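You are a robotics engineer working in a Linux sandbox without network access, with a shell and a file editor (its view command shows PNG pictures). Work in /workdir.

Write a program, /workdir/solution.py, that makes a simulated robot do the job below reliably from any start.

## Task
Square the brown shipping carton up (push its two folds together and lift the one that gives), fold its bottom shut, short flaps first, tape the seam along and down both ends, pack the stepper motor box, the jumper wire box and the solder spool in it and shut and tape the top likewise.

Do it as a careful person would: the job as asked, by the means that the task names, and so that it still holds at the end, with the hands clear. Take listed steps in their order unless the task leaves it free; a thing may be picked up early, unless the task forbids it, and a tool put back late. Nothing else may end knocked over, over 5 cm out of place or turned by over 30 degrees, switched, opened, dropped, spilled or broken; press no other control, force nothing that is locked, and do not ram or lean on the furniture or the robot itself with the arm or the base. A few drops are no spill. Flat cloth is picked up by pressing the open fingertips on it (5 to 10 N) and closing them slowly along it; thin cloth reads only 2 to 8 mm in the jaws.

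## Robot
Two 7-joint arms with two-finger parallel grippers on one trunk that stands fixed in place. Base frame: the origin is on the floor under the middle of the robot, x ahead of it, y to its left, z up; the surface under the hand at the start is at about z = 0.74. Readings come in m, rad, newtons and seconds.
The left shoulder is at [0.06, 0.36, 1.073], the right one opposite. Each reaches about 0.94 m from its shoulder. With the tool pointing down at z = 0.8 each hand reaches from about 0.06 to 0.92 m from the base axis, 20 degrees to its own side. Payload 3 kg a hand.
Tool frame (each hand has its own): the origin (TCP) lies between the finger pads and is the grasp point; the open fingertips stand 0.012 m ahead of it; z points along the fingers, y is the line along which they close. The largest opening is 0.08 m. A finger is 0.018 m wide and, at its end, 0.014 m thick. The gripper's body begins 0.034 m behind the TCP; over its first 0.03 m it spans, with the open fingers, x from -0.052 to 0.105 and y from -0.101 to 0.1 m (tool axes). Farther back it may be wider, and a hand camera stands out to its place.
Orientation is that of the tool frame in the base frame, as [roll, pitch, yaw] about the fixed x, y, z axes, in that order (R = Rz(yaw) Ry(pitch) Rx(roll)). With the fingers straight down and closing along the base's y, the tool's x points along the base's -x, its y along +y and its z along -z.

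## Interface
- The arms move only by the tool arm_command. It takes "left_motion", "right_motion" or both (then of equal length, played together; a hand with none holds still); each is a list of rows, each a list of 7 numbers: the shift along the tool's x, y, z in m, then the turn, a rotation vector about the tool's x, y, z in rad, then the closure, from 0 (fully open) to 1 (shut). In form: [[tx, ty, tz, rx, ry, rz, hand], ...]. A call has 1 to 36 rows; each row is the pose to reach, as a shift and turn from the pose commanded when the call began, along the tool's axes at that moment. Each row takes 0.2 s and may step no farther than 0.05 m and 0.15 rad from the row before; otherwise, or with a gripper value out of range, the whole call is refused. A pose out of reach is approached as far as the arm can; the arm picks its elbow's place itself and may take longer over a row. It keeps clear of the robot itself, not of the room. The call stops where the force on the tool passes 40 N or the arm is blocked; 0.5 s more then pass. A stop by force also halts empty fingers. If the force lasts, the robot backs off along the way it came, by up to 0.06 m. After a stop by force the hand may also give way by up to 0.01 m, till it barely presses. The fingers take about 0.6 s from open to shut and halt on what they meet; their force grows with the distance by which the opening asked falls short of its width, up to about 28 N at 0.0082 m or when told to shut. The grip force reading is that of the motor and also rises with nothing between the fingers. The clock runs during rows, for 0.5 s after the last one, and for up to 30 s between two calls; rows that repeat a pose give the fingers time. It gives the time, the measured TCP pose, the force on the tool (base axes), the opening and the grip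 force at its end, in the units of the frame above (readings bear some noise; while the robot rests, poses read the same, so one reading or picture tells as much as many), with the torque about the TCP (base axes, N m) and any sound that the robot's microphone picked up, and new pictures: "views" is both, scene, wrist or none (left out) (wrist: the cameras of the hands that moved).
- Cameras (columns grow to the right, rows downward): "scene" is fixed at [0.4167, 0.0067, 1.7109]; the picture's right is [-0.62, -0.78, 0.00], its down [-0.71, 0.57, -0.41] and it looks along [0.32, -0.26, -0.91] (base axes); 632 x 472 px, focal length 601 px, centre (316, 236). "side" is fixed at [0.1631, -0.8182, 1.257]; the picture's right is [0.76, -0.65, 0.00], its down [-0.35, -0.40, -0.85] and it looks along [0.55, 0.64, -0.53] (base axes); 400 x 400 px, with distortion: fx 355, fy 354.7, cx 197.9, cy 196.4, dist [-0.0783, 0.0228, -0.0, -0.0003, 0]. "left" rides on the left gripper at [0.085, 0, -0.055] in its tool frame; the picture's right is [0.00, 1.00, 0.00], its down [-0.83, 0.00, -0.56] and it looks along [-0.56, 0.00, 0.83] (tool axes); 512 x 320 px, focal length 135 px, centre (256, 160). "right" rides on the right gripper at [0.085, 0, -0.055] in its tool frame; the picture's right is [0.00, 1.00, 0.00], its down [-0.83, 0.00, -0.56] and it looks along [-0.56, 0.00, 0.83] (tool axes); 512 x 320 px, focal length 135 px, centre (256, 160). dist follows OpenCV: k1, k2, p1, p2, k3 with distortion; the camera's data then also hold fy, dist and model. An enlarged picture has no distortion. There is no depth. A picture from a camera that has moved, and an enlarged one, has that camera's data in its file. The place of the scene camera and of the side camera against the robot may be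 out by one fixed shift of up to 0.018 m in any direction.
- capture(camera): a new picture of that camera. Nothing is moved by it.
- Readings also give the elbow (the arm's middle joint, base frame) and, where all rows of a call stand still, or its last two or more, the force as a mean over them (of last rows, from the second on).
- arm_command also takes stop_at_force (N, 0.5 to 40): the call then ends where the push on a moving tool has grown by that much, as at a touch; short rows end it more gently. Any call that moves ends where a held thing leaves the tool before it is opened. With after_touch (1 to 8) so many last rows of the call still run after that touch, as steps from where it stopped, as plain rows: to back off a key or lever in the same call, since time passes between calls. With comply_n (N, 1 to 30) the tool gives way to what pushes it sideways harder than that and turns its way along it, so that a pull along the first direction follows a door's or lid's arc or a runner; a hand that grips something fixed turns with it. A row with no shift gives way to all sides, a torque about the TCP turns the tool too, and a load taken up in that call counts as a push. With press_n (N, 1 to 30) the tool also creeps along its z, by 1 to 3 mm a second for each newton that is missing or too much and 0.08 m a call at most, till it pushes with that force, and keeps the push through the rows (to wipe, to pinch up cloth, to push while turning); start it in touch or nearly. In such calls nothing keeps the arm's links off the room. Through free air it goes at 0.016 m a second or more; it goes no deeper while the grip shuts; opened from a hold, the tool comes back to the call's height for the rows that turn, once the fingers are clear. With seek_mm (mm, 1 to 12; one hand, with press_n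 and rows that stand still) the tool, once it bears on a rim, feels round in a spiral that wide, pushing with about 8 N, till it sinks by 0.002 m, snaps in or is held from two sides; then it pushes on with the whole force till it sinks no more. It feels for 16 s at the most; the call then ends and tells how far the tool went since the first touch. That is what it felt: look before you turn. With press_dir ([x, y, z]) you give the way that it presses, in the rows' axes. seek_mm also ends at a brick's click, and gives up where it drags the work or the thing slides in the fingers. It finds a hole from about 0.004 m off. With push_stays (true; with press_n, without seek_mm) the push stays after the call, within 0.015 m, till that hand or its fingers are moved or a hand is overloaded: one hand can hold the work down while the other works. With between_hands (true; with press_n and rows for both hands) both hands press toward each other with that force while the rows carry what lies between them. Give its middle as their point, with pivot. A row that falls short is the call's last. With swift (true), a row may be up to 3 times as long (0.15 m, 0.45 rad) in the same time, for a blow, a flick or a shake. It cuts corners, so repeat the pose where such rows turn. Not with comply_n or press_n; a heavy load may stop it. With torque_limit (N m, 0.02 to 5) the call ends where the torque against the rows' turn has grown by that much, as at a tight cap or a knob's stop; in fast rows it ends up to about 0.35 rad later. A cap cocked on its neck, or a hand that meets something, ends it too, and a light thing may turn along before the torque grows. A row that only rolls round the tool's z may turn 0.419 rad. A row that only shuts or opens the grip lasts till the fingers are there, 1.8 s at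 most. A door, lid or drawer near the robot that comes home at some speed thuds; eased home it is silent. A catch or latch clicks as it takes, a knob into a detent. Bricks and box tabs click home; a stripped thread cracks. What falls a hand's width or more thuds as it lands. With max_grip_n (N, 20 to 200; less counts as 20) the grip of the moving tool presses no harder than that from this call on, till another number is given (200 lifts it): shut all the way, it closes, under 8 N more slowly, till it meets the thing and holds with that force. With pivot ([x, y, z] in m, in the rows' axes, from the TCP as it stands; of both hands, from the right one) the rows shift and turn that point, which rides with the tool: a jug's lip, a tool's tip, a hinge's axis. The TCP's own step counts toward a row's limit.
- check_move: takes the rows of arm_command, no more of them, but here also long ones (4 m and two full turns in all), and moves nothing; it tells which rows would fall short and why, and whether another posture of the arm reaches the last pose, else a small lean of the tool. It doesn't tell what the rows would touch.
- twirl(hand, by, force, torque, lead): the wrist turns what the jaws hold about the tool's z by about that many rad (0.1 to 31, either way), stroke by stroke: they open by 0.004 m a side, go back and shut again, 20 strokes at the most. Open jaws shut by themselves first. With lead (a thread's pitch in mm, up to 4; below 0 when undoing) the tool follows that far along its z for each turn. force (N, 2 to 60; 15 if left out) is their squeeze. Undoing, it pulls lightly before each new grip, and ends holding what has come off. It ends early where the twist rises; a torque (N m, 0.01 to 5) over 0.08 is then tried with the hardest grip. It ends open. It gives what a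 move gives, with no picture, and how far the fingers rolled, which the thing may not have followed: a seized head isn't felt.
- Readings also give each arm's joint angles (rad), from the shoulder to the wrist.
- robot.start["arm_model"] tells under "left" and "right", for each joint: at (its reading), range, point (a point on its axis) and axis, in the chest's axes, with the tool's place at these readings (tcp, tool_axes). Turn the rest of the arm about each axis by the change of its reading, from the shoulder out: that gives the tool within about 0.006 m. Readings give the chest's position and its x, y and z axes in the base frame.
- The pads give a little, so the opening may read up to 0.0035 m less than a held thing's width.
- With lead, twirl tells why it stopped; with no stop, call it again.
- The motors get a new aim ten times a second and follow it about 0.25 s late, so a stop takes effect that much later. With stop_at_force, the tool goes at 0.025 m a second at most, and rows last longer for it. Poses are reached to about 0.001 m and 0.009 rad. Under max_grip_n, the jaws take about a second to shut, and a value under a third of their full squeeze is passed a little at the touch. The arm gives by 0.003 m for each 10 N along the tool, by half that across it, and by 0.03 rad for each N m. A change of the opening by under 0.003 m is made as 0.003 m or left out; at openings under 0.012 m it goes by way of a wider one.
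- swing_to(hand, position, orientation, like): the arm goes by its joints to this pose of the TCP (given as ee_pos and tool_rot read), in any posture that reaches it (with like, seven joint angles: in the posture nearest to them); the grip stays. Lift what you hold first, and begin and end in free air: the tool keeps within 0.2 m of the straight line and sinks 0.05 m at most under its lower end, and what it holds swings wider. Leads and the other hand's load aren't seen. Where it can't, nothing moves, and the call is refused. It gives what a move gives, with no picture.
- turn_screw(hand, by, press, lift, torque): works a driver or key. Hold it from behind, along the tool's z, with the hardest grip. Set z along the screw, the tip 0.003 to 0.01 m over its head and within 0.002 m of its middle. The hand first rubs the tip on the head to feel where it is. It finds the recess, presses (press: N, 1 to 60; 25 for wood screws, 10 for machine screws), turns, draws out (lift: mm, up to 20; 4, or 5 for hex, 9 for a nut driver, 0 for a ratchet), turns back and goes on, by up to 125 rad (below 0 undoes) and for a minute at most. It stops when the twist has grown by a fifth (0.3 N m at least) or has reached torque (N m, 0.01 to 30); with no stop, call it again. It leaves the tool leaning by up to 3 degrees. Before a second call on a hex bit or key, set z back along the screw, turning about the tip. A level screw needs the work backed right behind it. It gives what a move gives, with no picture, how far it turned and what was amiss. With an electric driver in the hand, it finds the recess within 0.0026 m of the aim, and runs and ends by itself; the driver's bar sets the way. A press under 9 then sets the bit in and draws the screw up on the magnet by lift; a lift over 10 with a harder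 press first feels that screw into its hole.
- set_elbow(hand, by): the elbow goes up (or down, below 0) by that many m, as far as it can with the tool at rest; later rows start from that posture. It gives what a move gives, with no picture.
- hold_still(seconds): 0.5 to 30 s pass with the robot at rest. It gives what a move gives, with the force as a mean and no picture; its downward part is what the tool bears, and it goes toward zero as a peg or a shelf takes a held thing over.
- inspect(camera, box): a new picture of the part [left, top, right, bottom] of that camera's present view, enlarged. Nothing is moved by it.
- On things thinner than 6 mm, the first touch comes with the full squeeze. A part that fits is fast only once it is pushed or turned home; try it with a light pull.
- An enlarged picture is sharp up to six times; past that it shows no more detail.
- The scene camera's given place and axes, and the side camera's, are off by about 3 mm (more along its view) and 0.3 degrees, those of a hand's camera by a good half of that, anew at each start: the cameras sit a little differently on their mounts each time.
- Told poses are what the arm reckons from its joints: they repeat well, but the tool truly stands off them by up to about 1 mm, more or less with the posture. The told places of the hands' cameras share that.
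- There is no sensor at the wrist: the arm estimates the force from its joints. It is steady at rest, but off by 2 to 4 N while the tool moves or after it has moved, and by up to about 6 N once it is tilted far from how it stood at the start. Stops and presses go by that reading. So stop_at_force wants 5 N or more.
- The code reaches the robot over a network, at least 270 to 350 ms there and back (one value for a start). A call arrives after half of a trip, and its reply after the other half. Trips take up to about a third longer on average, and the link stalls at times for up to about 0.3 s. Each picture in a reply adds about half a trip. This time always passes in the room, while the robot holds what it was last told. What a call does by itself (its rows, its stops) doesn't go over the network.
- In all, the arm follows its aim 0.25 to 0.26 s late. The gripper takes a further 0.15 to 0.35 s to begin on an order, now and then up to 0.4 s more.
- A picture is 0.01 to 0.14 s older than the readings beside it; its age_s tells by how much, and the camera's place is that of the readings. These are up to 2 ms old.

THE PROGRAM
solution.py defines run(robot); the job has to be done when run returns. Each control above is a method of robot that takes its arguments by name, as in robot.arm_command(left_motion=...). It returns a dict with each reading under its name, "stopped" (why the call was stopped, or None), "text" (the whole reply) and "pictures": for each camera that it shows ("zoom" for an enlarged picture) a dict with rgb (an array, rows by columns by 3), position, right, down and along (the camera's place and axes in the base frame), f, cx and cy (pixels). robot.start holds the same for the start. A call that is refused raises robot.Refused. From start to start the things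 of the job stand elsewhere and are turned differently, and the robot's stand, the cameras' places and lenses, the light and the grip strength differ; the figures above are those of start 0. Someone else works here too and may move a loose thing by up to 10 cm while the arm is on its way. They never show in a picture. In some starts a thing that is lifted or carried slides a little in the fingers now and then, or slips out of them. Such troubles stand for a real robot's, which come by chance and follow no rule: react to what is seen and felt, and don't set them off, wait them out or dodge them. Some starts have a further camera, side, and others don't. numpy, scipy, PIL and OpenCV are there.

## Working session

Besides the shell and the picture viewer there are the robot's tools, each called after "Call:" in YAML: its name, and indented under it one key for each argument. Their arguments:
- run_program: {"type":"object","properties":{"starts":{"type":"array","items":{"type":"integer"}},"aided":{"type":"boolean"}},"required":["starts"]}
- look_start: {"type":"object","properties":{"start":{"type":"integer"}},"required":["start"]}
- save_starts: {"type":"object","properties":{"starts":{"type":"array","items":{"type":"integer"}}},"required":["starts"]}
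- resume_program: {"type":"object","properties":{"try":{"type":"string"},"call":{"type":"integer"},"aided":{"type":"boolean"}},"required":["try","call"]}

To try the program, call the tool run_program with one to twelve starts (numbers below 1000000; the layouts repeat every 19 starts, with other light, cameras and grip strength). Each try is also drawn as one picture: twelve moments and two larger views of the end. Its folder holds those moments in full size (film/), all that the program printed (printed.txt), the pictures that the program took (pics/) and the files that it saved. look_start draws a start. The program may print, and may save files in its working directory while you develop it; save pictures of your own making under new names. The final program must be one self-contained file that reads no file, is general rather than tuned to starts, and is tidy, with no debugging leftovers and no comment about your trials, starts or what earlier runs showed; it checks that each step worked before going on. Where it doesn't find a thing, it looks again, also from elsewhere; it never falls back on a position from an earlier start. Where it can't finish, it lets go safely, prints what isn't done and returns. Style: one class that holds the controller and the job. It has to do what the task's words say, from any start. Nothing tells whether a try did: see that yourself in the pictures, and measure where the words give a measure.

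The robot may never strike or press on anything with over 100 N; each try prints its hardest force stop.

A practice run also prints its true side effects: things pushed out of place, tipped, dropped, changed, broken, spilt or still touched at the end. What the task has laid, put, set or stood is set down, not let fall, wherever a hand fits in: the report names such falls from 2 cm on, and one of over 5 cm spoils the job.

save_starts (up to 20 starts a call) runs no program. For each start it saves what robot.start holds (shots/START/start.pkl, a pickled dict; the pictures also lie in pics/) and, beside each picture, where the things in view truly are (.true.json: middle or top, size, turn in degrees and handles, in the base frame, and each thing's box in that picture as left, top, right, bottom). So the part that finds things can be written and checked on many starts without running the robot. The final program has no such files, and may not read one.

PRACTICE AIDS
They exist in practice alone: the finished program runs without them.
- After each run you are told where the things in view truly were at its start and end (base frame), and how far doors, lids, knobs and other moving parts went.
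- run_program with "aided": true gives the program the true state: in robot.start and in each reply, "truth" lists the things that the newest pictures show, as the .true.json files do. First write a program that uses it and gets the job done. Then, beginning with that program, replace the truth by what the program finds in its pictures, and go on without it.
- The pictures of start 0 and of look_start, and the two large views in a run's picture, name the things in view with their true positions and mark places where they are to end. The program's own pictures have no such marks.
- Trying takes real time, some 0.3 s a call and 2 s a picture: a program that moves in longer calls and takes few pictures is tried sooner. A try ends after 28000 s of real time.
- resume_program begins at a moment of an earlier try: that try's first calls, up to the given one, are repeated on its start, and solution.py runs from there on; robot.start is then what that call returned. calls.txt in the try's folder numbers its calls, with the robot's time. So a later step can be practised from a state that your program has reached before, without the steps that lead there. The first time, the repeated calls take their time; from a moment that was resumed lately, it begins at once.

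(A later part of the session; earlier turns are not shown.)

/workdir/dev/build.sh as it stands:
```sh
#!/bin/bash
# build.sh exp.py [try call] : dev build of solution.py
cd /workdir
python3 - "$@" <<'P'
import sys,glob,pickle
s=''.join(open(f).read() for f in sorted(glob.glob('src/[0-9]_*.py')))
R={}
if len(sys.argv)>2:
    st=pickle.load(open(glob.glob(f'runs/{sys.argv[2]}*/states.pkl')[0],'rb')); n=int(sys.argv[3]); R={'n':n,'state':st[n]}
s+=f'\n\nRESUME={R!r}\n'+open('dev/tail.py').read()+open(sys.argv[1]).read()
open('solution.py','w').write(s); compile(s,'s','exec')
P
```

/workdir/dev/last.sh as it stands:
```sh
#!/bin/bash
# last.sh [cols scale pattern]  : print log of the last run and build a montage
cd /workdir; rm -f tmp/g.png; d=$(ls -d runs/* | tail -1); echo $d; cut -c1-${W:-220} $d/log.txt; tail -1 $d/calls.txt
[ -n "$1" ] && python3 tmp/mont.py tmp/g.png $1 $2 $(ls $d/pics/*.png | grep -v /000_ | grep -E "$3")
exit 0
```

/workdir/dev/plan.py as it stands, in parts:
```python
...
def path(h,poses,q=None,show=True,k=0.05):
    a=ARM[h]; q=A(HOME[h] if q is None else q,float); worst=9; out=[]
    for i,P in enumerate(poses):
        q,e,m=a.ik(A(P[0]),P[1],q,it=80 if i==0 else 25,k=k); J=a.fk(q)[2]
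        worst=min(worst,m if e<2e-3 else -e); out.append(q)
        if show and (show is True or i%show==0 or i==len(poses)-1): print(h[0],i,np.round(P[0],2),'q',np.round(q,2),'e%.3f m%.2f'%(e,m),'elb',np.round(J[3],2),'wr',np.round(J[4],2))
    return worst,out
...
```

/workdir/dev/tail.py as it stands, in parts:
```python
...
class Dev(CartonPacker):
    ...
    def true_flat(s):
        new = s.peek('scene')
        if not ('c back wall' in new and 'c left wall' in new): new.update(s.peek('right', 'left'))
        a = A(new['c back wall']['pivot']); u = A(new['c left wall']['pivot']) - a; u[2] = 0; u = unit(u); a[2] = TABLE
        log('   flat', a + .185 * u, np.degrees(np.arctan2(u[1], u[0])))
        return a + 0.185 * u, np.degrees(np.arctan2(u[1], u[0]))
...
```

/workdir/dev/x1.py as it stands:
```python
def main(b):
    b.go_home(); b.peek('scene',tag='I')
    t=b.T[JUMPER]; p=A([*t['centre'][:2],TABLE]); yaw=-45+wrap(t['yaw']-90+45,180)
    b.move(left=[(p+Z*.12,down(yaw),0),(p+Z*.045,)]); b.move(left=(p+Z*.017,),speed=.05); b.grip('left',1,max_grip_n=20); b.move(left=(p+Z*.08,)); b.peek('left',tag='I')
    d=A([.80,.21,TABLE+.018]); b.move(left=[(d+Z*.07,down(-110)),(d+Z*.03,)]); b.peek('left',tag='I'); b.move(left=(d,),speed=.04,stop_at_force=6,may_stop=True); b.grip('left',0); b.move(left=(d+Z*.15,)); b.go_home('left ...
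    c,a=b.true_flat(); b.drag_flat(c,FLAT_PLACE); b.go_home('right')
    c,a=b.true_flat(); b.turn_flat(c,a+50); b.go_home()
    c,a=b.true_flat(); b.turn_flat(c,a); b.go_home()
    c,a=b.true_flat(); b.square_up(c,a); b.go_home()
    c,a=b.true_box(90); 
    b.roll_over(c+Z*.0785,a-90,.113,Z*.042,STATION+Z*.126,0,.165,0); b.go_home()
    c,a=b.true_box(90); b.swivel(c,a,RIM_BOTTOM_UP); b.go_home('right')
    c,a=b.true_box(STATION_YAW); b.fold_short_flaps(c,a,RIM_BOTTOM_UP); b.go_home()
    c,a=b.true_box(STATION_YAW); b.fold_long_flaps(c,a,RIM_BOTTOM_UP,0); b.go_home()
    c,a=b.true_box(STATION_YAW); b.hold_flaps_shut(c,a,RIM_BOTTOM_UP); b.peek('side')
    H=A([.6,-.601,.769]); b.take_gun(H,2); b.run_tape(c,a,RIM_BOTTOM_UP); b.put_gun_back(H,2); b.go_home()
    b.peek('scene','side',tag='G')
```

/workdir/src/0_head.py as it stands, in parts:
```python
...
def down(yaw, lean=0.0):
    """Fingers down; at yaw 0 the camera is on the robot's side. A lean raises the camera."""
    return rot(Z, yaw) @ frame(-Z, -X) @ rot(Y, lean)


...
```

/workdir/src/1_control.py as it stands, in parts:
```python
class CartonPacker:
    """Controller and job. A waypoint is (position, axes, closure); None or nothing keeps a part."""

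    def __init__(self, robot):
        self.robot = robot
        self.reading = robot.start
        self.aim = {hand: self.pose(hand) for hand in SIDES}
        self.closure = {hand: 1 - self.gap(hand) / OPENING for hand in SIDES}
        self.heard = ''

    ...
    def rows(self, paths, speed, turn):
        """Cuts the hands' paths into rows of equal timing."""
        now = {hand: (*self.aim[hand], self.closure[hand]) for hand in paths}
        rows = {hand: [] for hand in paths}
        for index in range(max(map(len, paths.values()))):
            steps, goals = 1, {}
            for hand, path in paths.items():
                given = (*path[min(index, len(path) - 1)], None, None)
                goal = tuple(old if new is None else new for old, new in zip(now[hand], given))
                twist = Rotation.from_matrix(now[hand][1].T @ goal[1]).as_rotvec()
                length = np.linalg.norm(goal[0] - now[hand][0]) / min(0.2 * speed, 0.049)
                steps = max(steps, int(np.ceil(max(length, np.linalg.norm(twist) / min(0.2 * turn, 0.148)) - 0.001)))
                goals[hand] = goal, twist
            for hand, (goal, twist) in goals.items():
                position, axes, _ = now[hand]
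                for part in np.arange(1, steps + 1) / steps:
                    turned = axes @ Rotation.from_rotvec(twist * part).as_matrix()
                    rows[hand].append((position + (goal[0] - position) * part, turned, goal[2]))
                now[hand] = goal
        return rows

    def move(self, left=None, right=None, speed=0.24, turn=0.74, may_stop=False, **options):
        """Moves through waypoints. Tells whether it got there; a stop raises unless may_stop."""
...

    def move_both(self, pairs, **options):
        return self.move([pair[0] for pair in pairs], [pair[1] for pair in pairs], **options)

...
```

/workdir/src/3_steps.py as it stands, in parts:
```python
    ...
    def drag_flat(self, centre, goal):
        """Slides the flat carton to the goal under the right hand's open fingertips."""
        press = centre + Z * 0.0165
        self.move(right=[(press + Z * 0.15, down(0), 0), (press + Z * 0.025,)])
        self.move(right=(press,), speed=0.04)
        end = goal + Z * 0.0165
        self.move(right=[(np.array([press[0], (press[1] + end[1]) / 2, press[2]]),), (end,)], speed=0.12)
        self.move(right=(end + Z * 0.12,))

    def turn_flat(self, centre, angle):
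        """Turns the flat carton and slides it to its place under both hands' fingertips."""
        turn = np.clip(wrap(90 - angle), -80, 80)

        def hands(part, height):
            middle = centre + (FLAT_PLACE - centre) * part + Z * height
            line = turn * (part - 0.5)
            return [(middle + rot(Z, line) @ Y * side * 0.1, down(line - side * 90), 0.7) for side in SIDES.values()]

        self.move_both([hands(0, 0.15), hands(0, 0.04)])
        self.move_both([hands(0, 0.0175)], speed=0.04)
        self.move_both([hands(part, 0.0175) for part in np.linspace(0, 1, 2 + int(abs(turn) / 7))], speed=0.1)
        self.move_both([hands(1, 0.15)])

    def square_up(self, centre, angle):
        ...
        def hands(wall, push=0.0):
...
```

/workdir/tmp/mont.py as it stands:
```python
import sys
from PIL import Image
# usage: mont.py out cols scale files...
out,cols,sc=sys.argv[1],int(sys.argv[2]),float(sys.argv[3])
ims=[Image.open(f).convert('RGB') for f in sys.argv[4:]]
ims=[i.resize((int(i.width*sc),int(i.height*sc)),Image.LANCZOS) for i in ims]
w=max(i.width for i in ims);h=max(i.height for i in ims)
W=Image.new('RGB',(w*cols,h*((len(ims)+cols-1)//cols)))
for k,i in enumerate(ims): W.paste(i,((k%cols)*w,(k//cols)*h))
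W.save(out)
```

```bash
cd /workdir; W=250 dev/last.sh | grep -v go_home | sed 's/PEEK.* jumper/jumper/' | cut -c1-150
```

```text
runs/033_start2
   jumper w:[0.636, 0.107, 0.755] y81.0 solder s:[0.813, 0.095, 0.755] y72.0
#5 t10 main |l e[0,0,-1] F[0,0,0]
#6 t11 main |l e[0,0,-1] F[1,1,0]
#7 t14 main |l e[0,0,0] F[0,0,-1] gap47.4
#8 t15 main |l e[0,1,-1] F[0,0,-3] gap47.4
   jumper w:[0.637, 0.107, 0.818] y81.0 solder s:[0.813, 0.095, 0.755] y72.0
#10 t19 main |l e[0,0,-1] F[0,1,-1] gap47.4
   jumper w:[0.8, 0.21, 0.786] y-20.0 solder s:[0.813, 0.095, 0.755] y72.0
#12 t21 main |l e[0,0,0] F[-1,0,-1] gap47.4
#13 t23 main |l e[0,0,0] F[-1,0,0]
#14 t25 main |l e[0,0,0] F[-1,0,0]
   PEEK 17  bbf:0 btf:0 bw:178 fbf:0 lbf:0 lw:2 rbf:-0 rw:2 c inside:[0.518, -0.081, 0.818] y-93.0
   flat [ 0.558  -0.1583  0.74  ] 86.60286708066023
#18 t33 drag_flat |r e[1,1,0] F[2,0,0]
#19 t35 drag_flat |r e[1,0,8] F[-6,-3,20]
#20 t36 drag_flat |r e[3,-1,8] F[3,-6,17]
#21 t38 drag_flat |r e[0,0,-1] F[1,0,0]
   PEEK 24  bbf:0 btf:0 bw:178 fbf:0 lbf:0 lw:2 rbf:-0 rw:2 c inside:[0.522, -0.01, 0.818] y-94.0
   flat [ 0.5616 -0.0874  0.74  ] 86.08175113593265
#25 t46 turn_flat |l e[0,0,0] F[0,1,-1] |r e[0,0,0] F[1,0,0]
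ecent call last):
  File "solution.py", line 473, in run
    try: main(b)
         ~~~~^^^
  File "solution.py", line 482, in main
                       ~~~~~~~~~~~^^^^^^^^
  File "solution.py", line 205, in turn_flat
    self.move_both([hands(0, 0.0175)], speed=0.04)
    ~~~~~~~~~~~~~~^^^^^^^^^^^^^^^^^^^^^^^^^^^^^^^^
  File "solution.py", line 150, in move_both
    return self.move([pair[0] for pair in pairs], [pair[1] for pair in pairs], **options)
           ~~~~~~~~~^^^^^^^^^^^^^^^^^^^^^^^^^^^^^^^^^^^^^^^^^^^^^^^^^^^^^^^^^^^^^^^^^^^^^
  File "solution.py", line 146, in move
    raise RuntimeError(f'a move was cut short ({trouble})')
RuntimeError: a move was cut short (stopped in row 3 (right hand): the force on the tool passed its limit at 40 N (the readings are from after the sto

#26 t48 turn_flat |l e[0,0,0] F[-1,1,1] |r e[0,0,0] F[2,-1,2] stopped in row 3 (right hand): the force on the tool passed its limit at 40 N (the readi
26 47.7 s arm_command
```

```bash
cd /workdir; python3 - <<'E'
s=open('src/1_control.py').read()
s=s.replace('''A waypoint is (position, axes, closure); None or nothing keeps a part."""''','''A waypoint is (position, axes, closure, speed); None or nothing keeps a part."""''')
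s=s.replace("given = (*path[min(index, len(path) - 1)], None, None)","given = (*path[min(index, len(path) - 1)], None, None, None)")
s=s.replace("/ min(0.2 * speed, 0.049)","/ min(0.2 * (given[3] or speed), 0.049)")
s=s.replace("""    def move_both(self, pairs, **options):""","""    def move_both(self, pairs, **options):""")
open('src/1_control.py','w').write(s)
s=open('src/0_head.py').read()
s+='''

def paced(speed, *pairs):
    """Waypoints of both hands, to be reached at this speed."""
    return [[(*pose, None, None)[:3] + (speed,) for pose in pair] for pair in pairs]
'''
open('src/0_head.py','w').write(s)
s=open('src/3_steps.py').read()
s=s.replace("""        press = centre + Z * 0.0165
        self.move(right=[(press + Z * 0.15, down(0), 0), (press + Z * 0.025,)])
        self.move(right=(press,), speed=0.04)
        end = goal + Z * 0.0165
        self.move(right=[(np.array([press[0], (press[1] + end[1]) / 2, press[2]]),), (end,)], speed=0.12)
        self.move(right=(end + Z * 0.12,))
""","""        press, end = centre + Z * 0.019, goal + Z * 0.019
        self.move(right=[(press + Z * 0.15, down(0), 0), (press + Z * 0.04,), (press + Z * 0.012, None, None, 0.07)])
        self.move(right=(press,), speed=0.015)
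        self.move(right=[(np.array([press[0], (press[1] + end[1]) / 2, press[2]]),), (end,), (end + Z * 0.12,)], speed=0.12)
""")
s=s.replace("""        self.move_both([hands(0, 0.15), hands(0, 0.04)])
        self.move_both([hands(0, 0.0175)], speed=0.04)
        self.move_both([hands(part, 0.0175) for part in np.linspace(0, 1, 2 + int(abs(turn) / 7))], speed=0.1)
        self.move_both([hands(1, 0.15)])
""","""        self.move_both([hands(0, 0.15), hands(0, 0.06)] + paced(0.07, hands(0, 0.031)))
        self.move_both([hands(0, 0.0195)], speed=0.015)
        self.move_both([hands(part, 0.0195) for part in np.linspace(0, 1, 2 + int(abs(turn) / 7))], speed=0.1)
        self.move_both([hands(1, 0.15)])
""")
open('src/3_steps.py','w').write(s)
s=open('dev/x1.py').read()
s="def main(b):\n"+s[s.index("    c,a=b.true_flat(); b.turn_flat(c,a+50)"):]
open('dev/x3.py','w').write(s)
E
dev/build.sh dev/x3.py 033 24
```

```text
(no output)
```

Call:
resume_program:
  try: "033_start2"
  call: 24
  aided: true

```text
start 2: the program ran to its end; ended at 61 s after 11 calls; force stops 0; side effects: none; picture: runs/034_start2/film.png
truly, at the start (base frame, m): brown shipping carton middle [0.562, -0.084, 0.742], turned -93.0 degrees; stepper motor box middle [0.848, -0.01, 0.764], turned 120.0 degrees; brown shipping carton inside top [0.518, -0.081, 0.818], turned -93.0 degrees; jumper wire box middle [0.636, 0.107, 0.755], turned 81.0 degrees; solder spool middle [0.813, 0.095, 0.755], turned 72.0 degrees; brown shipping carton back wall middle [0.553, -0.233, 0.751], turned to 178.0 degrees (shut 90.0, open 0.0); brown shipping carton right wall middle [0.551, -0.269, 0.744], turned to 2.0 degrees (shut 90.0, open 0.0); brown shipping carton back top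 flap middle [0.642, -0.238, 0.751], turned to 0.0 degrees (shut 90.0, open 0.0); brown shipping carton back bottom flap middle [0.465, -0.228, 0.751], turned to 0.0 degrees (shut 90.0, open 0.0); brown shipping carton right bottom flap middle [0.467, -0.264, 0.744], turned to -0.0 degrees (shut 90.0, open 0.0); purple resistor block middle [0.712, 0.418, 0.765], turned -90.0 degrees; brown shipping carton front top flap middle [0.651, -0.089, 0.742], turned to 0.0 degrees (shut 90.0, open 0.0); brown shipping carton left wall middle [0.564, -0.049, 0.748], turned to 2.0 degrees (shut 90.0, open 0.0); brown shipping carton front bottom flap middle [0.473, -0.079, 0.742], turned to 0.0 degrees (shut 90.0, open 0.0); brown shipping carton left top flap middle [0.649, -0.053, 0.748], turned to 0.0 degrees (shut 90.0, open 0.0); blue resistor block middle [0.782, 0.418, 0.765], turned -90.0 degrees
truly, at the end (base frame, m): stepper motor box middle [0.848, -0.01, 0.764], turned 120.0 degrees; brown shipping carton inside top [0.588, -0.002, 0.818], turned -139.0 degrees; jumper wire box middle [0.8, 0.21, 0.755], turned -20.0 degrees; solder spool middle [0.813, 0.095, 0.755], turned 72.0 degrees; brown shipping carton back top flap middle [0.561, -0.201, 0.751], turned to 0.2 degrees (shut 90.0, open 0.0); brown shipping carton right wall middle [0.476, -0.157, 0.744], turned to 2.0 degrees (shut 90.0, open 0.0); brown shipping carton back wall middle [0.503, -0.134, 0.751], turned to 178.0 degrees (shut 90.0, open 0.0); brown shipping carton left bottom flap middle [0.588, 0.051, 0.748], turned to 0.4 degrees (shut 90.0, open 0.0); brown shipping carton right bottom flap middle [0.421, -0.092, 0.744], turned to -0.0 degrees (shut 90.0, open 0.0); brown shipping carton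 front bottom flap middle [0.559, 0.031, 0.742], turned to 0.0 degrees (shut 90.0, open 0.0); brown shipping carton back bottom flap middle [0.445, -0.066, 0.751], turned to 0.0 degrees (shut 90.0, open 0.0); purple resistor block middle [0.712, 0.418, 0.765], turned -90.0 degrees
truly, parts that move: brown shipping carton back wall turns from 90 (shut) to 0 (open) degrees: 178 at the start, 178 to 178 on the way, 178 at the end; brown shipping carton right wall turns from 90 (shut) to 0 (open) degrees: 2 at the start, 2 to 2 on the way, 2 at the end; brown shipping carton back top flap turns from 90 (shut) to 0 (open) degrees: 0 at the start, 0 to 0.2 on the way, 0.2 at the end; brown shipping carton back bottom flap turns from 90 (shut) to 0 (open) degrees: 0 at the start, 0 to 0 on the way, 0 at the end; brown shipping carton right bottom flap turns from 90 (shut) to 0 (open) degrees: -0 at the start, -0 to -0 on the way, -0 at the end; brown shipping carton front top flap turns from 90 (shut) to 0 (open) degrees: 0 at the start, 0 to 0 on the way, 0 at the end; brown shipping carton left wall turns from 90 (shut) to 0 (open) degrees: 2 at the start, 2 to 2 on the way, 2 at the end; brown shipping carton front bottom flap turns from 90 (shut) to 0 (open) degrees: 0 at the start, 0 to 0 on the way, 0 at the end
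```

```bash
cd /workdir; W=250 dev/last.sh | grep -v go_home | cut -c1-150
```

```text
runs/034_start2
   PEEK 25  bbf:0 btf:0 bw:178 fbf:0 lbf:0 lw:2 rbf:-0 rw:2 c inside:[0.522, -0.01, 0.818] y-94.0
   flat [ 0.5616 -0.0874  0.74  ] 86.08175113593265
#26 t47 turn_flat |l e[0,0,0] F[0,0,0] |r e[0,0,-1] F[2,0,0]
#27 t49 turn_flat |l e[0,0,3] F[-2,3,8] |r e[1,0,5] F[0,-1,10]
#28 t51 turn_flat |l e[0,0,4] F[-1,1,6] |r e[2,-1,5] F[6,-3,9]
#29 t53 turn_flat |l e[-1,0,0] F[-1,0,-1] |r e[0,0,0] F[1,0,1]
   PEEK 33  bbf:0 btf:0 bw:178 fbf:0 lbf:0 rbf:-0 rw:2 c inside:[0.588, -0.002, 0.818] y-139.0
   PEEK 35  bbf:0 btf:0 bw:178 fbf:0 lbf:0 rbf:-0 rw:2 c inside:[0.588, -0.002, 0.818] y-139.0
Traceback (most recent call last):
  File "solution.py", line 476, in run
    try: main(b)
         ~~~~^^^
  File "solution.py", line 481, in main
  File "solution.py", line 460, in true_flat
    a = A(new['c back wall']['pivot']); u = A(new['c left wall']['pivot']) - a; u[2] = 0; u = unit(u); a[2] = TABLE
                                              ~~~^^^^^^^^^^^^^^^
KeyError: 'c left wall'

35 60.3 s capture
```

```bash
cd /workdir && ls && wc -l src/* dev/*.py && cat src/0_head.py src/1_control.py
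```

```text
__pycache__
dev
pics
runs
shots
solution.py
src
start0
tmp
   78 src/0_head.py
  109 src/1_control.py
  219 src/3_steps.py
   31 dev/e1.py
   16 dev/e10.py
    9 dev/e11.py
   18 dev/e12.py
   19 dev/e13.py
   24 dev/e2.py
   51 dev/e3.py
   24 dev/e4.py
   20 dev/e5.py
   25 dev/e6.py
   19 dev/e7.py
   22 dev/e8.py
   14 dev/e9.py
   50 dev/fake.py
   24 dev/kin.py
   93 dev/lib.py
   14 dev/plan.py
   43 dev/steps.py
   69 dev/tail.py
   20 dev/vis.py
   17 dev/x1.py
   11 dev/x2.py
   12 dev/x3.py
 1051 total
"""Square up a flat shipping carton, tape its bottom, pack three things in it and tape its top."""
import cv2
import numpy as np
from scipy.optimize import least_squares
from scipy.spatial.transform import Rotation

X, Y, Z = np.eye(3)
TABLE = 0.74
SIDES = {'left': 1, 'right': -1}

# The carton, measured between the middles of its walls (m).
LENGTH, WIDTH, HEIGHT, FLAP, CARD = 0.223, 0.153, 0.101, 0.075, 0.003
FLAT_LENGTH, FLAT_WIDTH = 0.37, 0.25
RIM_BOTTOM_UP, RIM_UPRIGHT = TABLE + 0.177, TABLE + 0.1065      # height of the long flaps' creases

# The tape gun lying on its side: origin in the handle's middle, x towards the roller.
GUN_GRIP = np.array([0.051, 0.0, 0.0])
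GUN_ROLL = np.array([0.125, 0.029, 0.0])
GUN_ROLLER = np.array([0.233, -0.029, 0.0])
GUN_HEIGHT, ROLLER_RADIUS, TAPE_TAIL = 0.029, 0.012, 0.052

# The things to pack: size across the jaws, along them and upwards.
JUMPER, SPOOL, STEPPER = 'jumper wire box', 'solder spool', 'stepper motor box'
SIZES = {JUMPER: (0.048, 0.105, 0.030), SPOOL: (0.054, 0.054, 0.030), STEPPER: (0.050, 0.056, 0.048)}

# The hand, and where both arms work well together.
TIP, FINGER_WIDTH, FINGER_THICKNESS, OPENING = 0.012, 0.018, 0.014, 0.08
STIFFNESS = 2700.0                                              # N per m that the arm gives
FLAT_PLACE = np.array([0.56, -0.085, TABLE])
STATION, STATION_YAW = np.array([0.58, -0.04, TABLE]), 22.0
HOME = {'left': np.array([0.45, 0.25, 1.08]), 'right': np.array([0.45, -0.33, 1.08])}
POSTURE = {'left': [-0.1, -0.45, -0.1, 2.5, 0.0, 1.1, -0.2], 'right': [0.0, -0.5, 0.05, 2.5, 0.0, 1.1, 0.05]}


def unit(vector):
    return np.asarray(vector, float) / np.linalg.norm(vector)


def rot(axis, degrees):
    return Rotation.from_rotvec(unit(axis) * np.radians(degrees)).as_matrix()


def sin(degrees):
    return np.sin(np.radians(degrees))


def cos(degrees):
    return np.cos(np.radians(degrees))


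def wrap(degrees, period=360.0):
    """The same angle, within half a period of zero."""
    return (degrees + period / 2) % period - period / 2


def frame(z, x):
    """The tool's axes with the fingers along z and the camera towards x."""
    z = unit(z)
    x = unit(x - z * np.dot(x, z))
    return np.column_stack([x, np.cross(z, x), z])


def down(yaw, lean=0.0):
    """Fingers down; at yaw 0 the camera is on the robot's side. A lean raises the camera."""
    return rot(Z, yaw) @ frame(-Z, -X) @ rot(Y, lean)


def touching(point, normal, axes, closure):
    """Where the TCP is when the foremost fingertip corner touches a face at this point."""
    half = OPENING * (1 - closure) / 2 + FINGER_THICKNESS
    x, y = -(axes.T @ normal)[:2]
    corner = [FINGER_WIDTH / 2 * np.clip(x / 0.1, -1, 1), half * np.clip(y / 0.1, -1, 1), TIP]
    return point - axes @ corner


def paced(speed, *pairs):
    """Waypoints of both hands, to be reached at this speed."""
    return [[(*pose, None, None)[:3] + (speed,) for pose in pair] for pair in pairs]


class CartonPacker:
    """Controller and job. A waypoint is (position, axes, closure, speed); None or nothing keeps a part."""

    def __init__(self, robot):
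        self.robot = robot
        self.reading = robot.start
        self.aim = {hand: self.pose(hand) for hand in SIDES}
        self.closure = {hand: 1 - self.gap(hand) / OPENING for hand in SIDES}
        self.heard = ''

    # ------------------------------------------------------------------ controller

    def call(self, control, **arguments):
        reply = getattr(self.robot, control)(**arguments)
        if 'left_ee_pos' in reply:
            self.reading = reply
        self.heard += ''.join(line for line in reply['text'].split('\n') if line.startswith('heard'))
        return reply

    def pose(self, hand):
        angles = self.reading[hand + '_tool_rot']
        return np.array(self.reading[hand + '_ee_pos']), Rotation.from_euler('xyz', angles).as_matrix()

    def gap(self, hand):
        return self.reading[hand + '_finger_gap']

    def force(self, hand):
        return np.array(self.reading[hand + '_force'])

    def rows(self, paths, speed, turn):
        """Cuts the hands' paths into rows of equal timing."""
        now = {hand: (*self.aim[hand], self.closure[hand]) for hand in paths}
        rows = {hand: [] for hand in paths}
        for index in range(max(map(len, paths.values()))):
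            steps, goals = 1, {}
            for hand, path in paths.items():
                given = (*path[min(index, len(path) - 1)], None, None, None)
                goal = tuple(old if new is None else new for old, new in zip(now[hand], given))
                twist = Rotation.from_matrix(now[hand][1].T @ goal[1]).as_rotvec()
                length = np.linalg.norm(goal[0] - now[hand][0]) / min(0.2 * (given[3] or speed), 0.049)
                steps = max(steps, int(np.ceil(max(length, np.linalg.norm(twist) / min(0.2 * turn, 0.148)) - 0.001)))
                goals[hand] = goal, twist
            for hand, (goal, twist) in goals.items():
                position, axes, _ = now[hand]
                for part in np.arange(1, steps + 1) / steps:
                    turned = axes @ Rotation.from_rotvec(twist * part).as_matrix()
                    rows[hand].append((position + (goal[0] - position) * part, turned, goal[2]))
                now[hand] = goal
        return rows

    def move(self, left=None, right=None, speed=0.24, turn=0.74, may_stop=False, **options):
        """Moves through waypoints. Tells whether it got there; a stop raises unless may_stop."""
        paths = {hand: path if isinstance(path, list) else [path]
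                 for hand, path in (('left', left), ('right', right)) if path is not None}
        rows = self.rows(paths, speed, turn)
        for first in range(0, max(map(len, rows.values())), 36):
            motions = {}
            for hand in paths:
                origin, base = self.aim[hand]
                motions[hand + '_motion'] = [
                    np.r_[base.T @ (position - origin), Rotation.from_matrix(base.T @ axes).as_rotvec(),
                          np.clip(closure, 0, 1)].tolist() for position, axes, closure in rows[hand][first:first + 36]]
            reply = self.call('arm_command', **motions, **options)
            trouble = reply['stopped'] or ('out of reach' in reply['text'] and 'a pose is out of reach')
            for hand in paths:
                position, axes, self.closure[hand] = rows[hand][first:first + 36][-1]
                self.aim[hand] = self.pose(hand) if trouble else (position, axes)
            if trouble and may_stop:
                return False
            if trouble:
                raise RuntimeError(f'a move was cut short ({trouble})')
        return True

    def move_both(self, pairs, **options):
        return self.move([pair[0] for pair in pairs], [pair[1] for pair in pairs], **options)

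    def move_hand(self, hand, path, **options):
        return self.move(**{hand: path}, **options)

    def shifted(self, hand, shift):
        return (self.aim[hand][0] + shift,)

    def grip(self, hand, closure, **options):
        self.move_hand(hand, [(None, None, closure)] * 2, **options)

    def swing(self, hand, position, axes, like):
        angles = Rotation.from_matrix(axes).as_euler('xyz')
        reply = self.call('swing_to', hand=hand, position=position.tolist(), orientation=angles.tolist(), like=like)
        self.aim[hand] = self.pose(hand) if reply['stopped'] else (position, axes)
        if reply['stopped']:
            raise RuntimeError(f'a swing was cut short ({reply["stopped"]})')

    def go_home(self, *hands):
        """Takes hands that are in free air back beside the work, in the arms' usual posture."""
        hands = hands or tuple(SIDES)
        paths = {}
        for hand in hands:
            yaw = self.yaw(hand)
            paths[hand] = [((self.aim[hand][0] + HOME[hand]) / 2 * (X + Y) + max(self.aim[hand][0][2], 1.05) * Z,
                            down(yaw / 2)), (HOME[hand], down(0))]
        self.move(**paths)
        for hand in hands:
            self.swing(hand, HOME[hand], down(0), POSTURE[hand])

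    def yaw(self, hand):
        closing = self.aim[hand][1] @ Y
        return np.degrees(np.arctan2(-closing[0], closing[1]))
```

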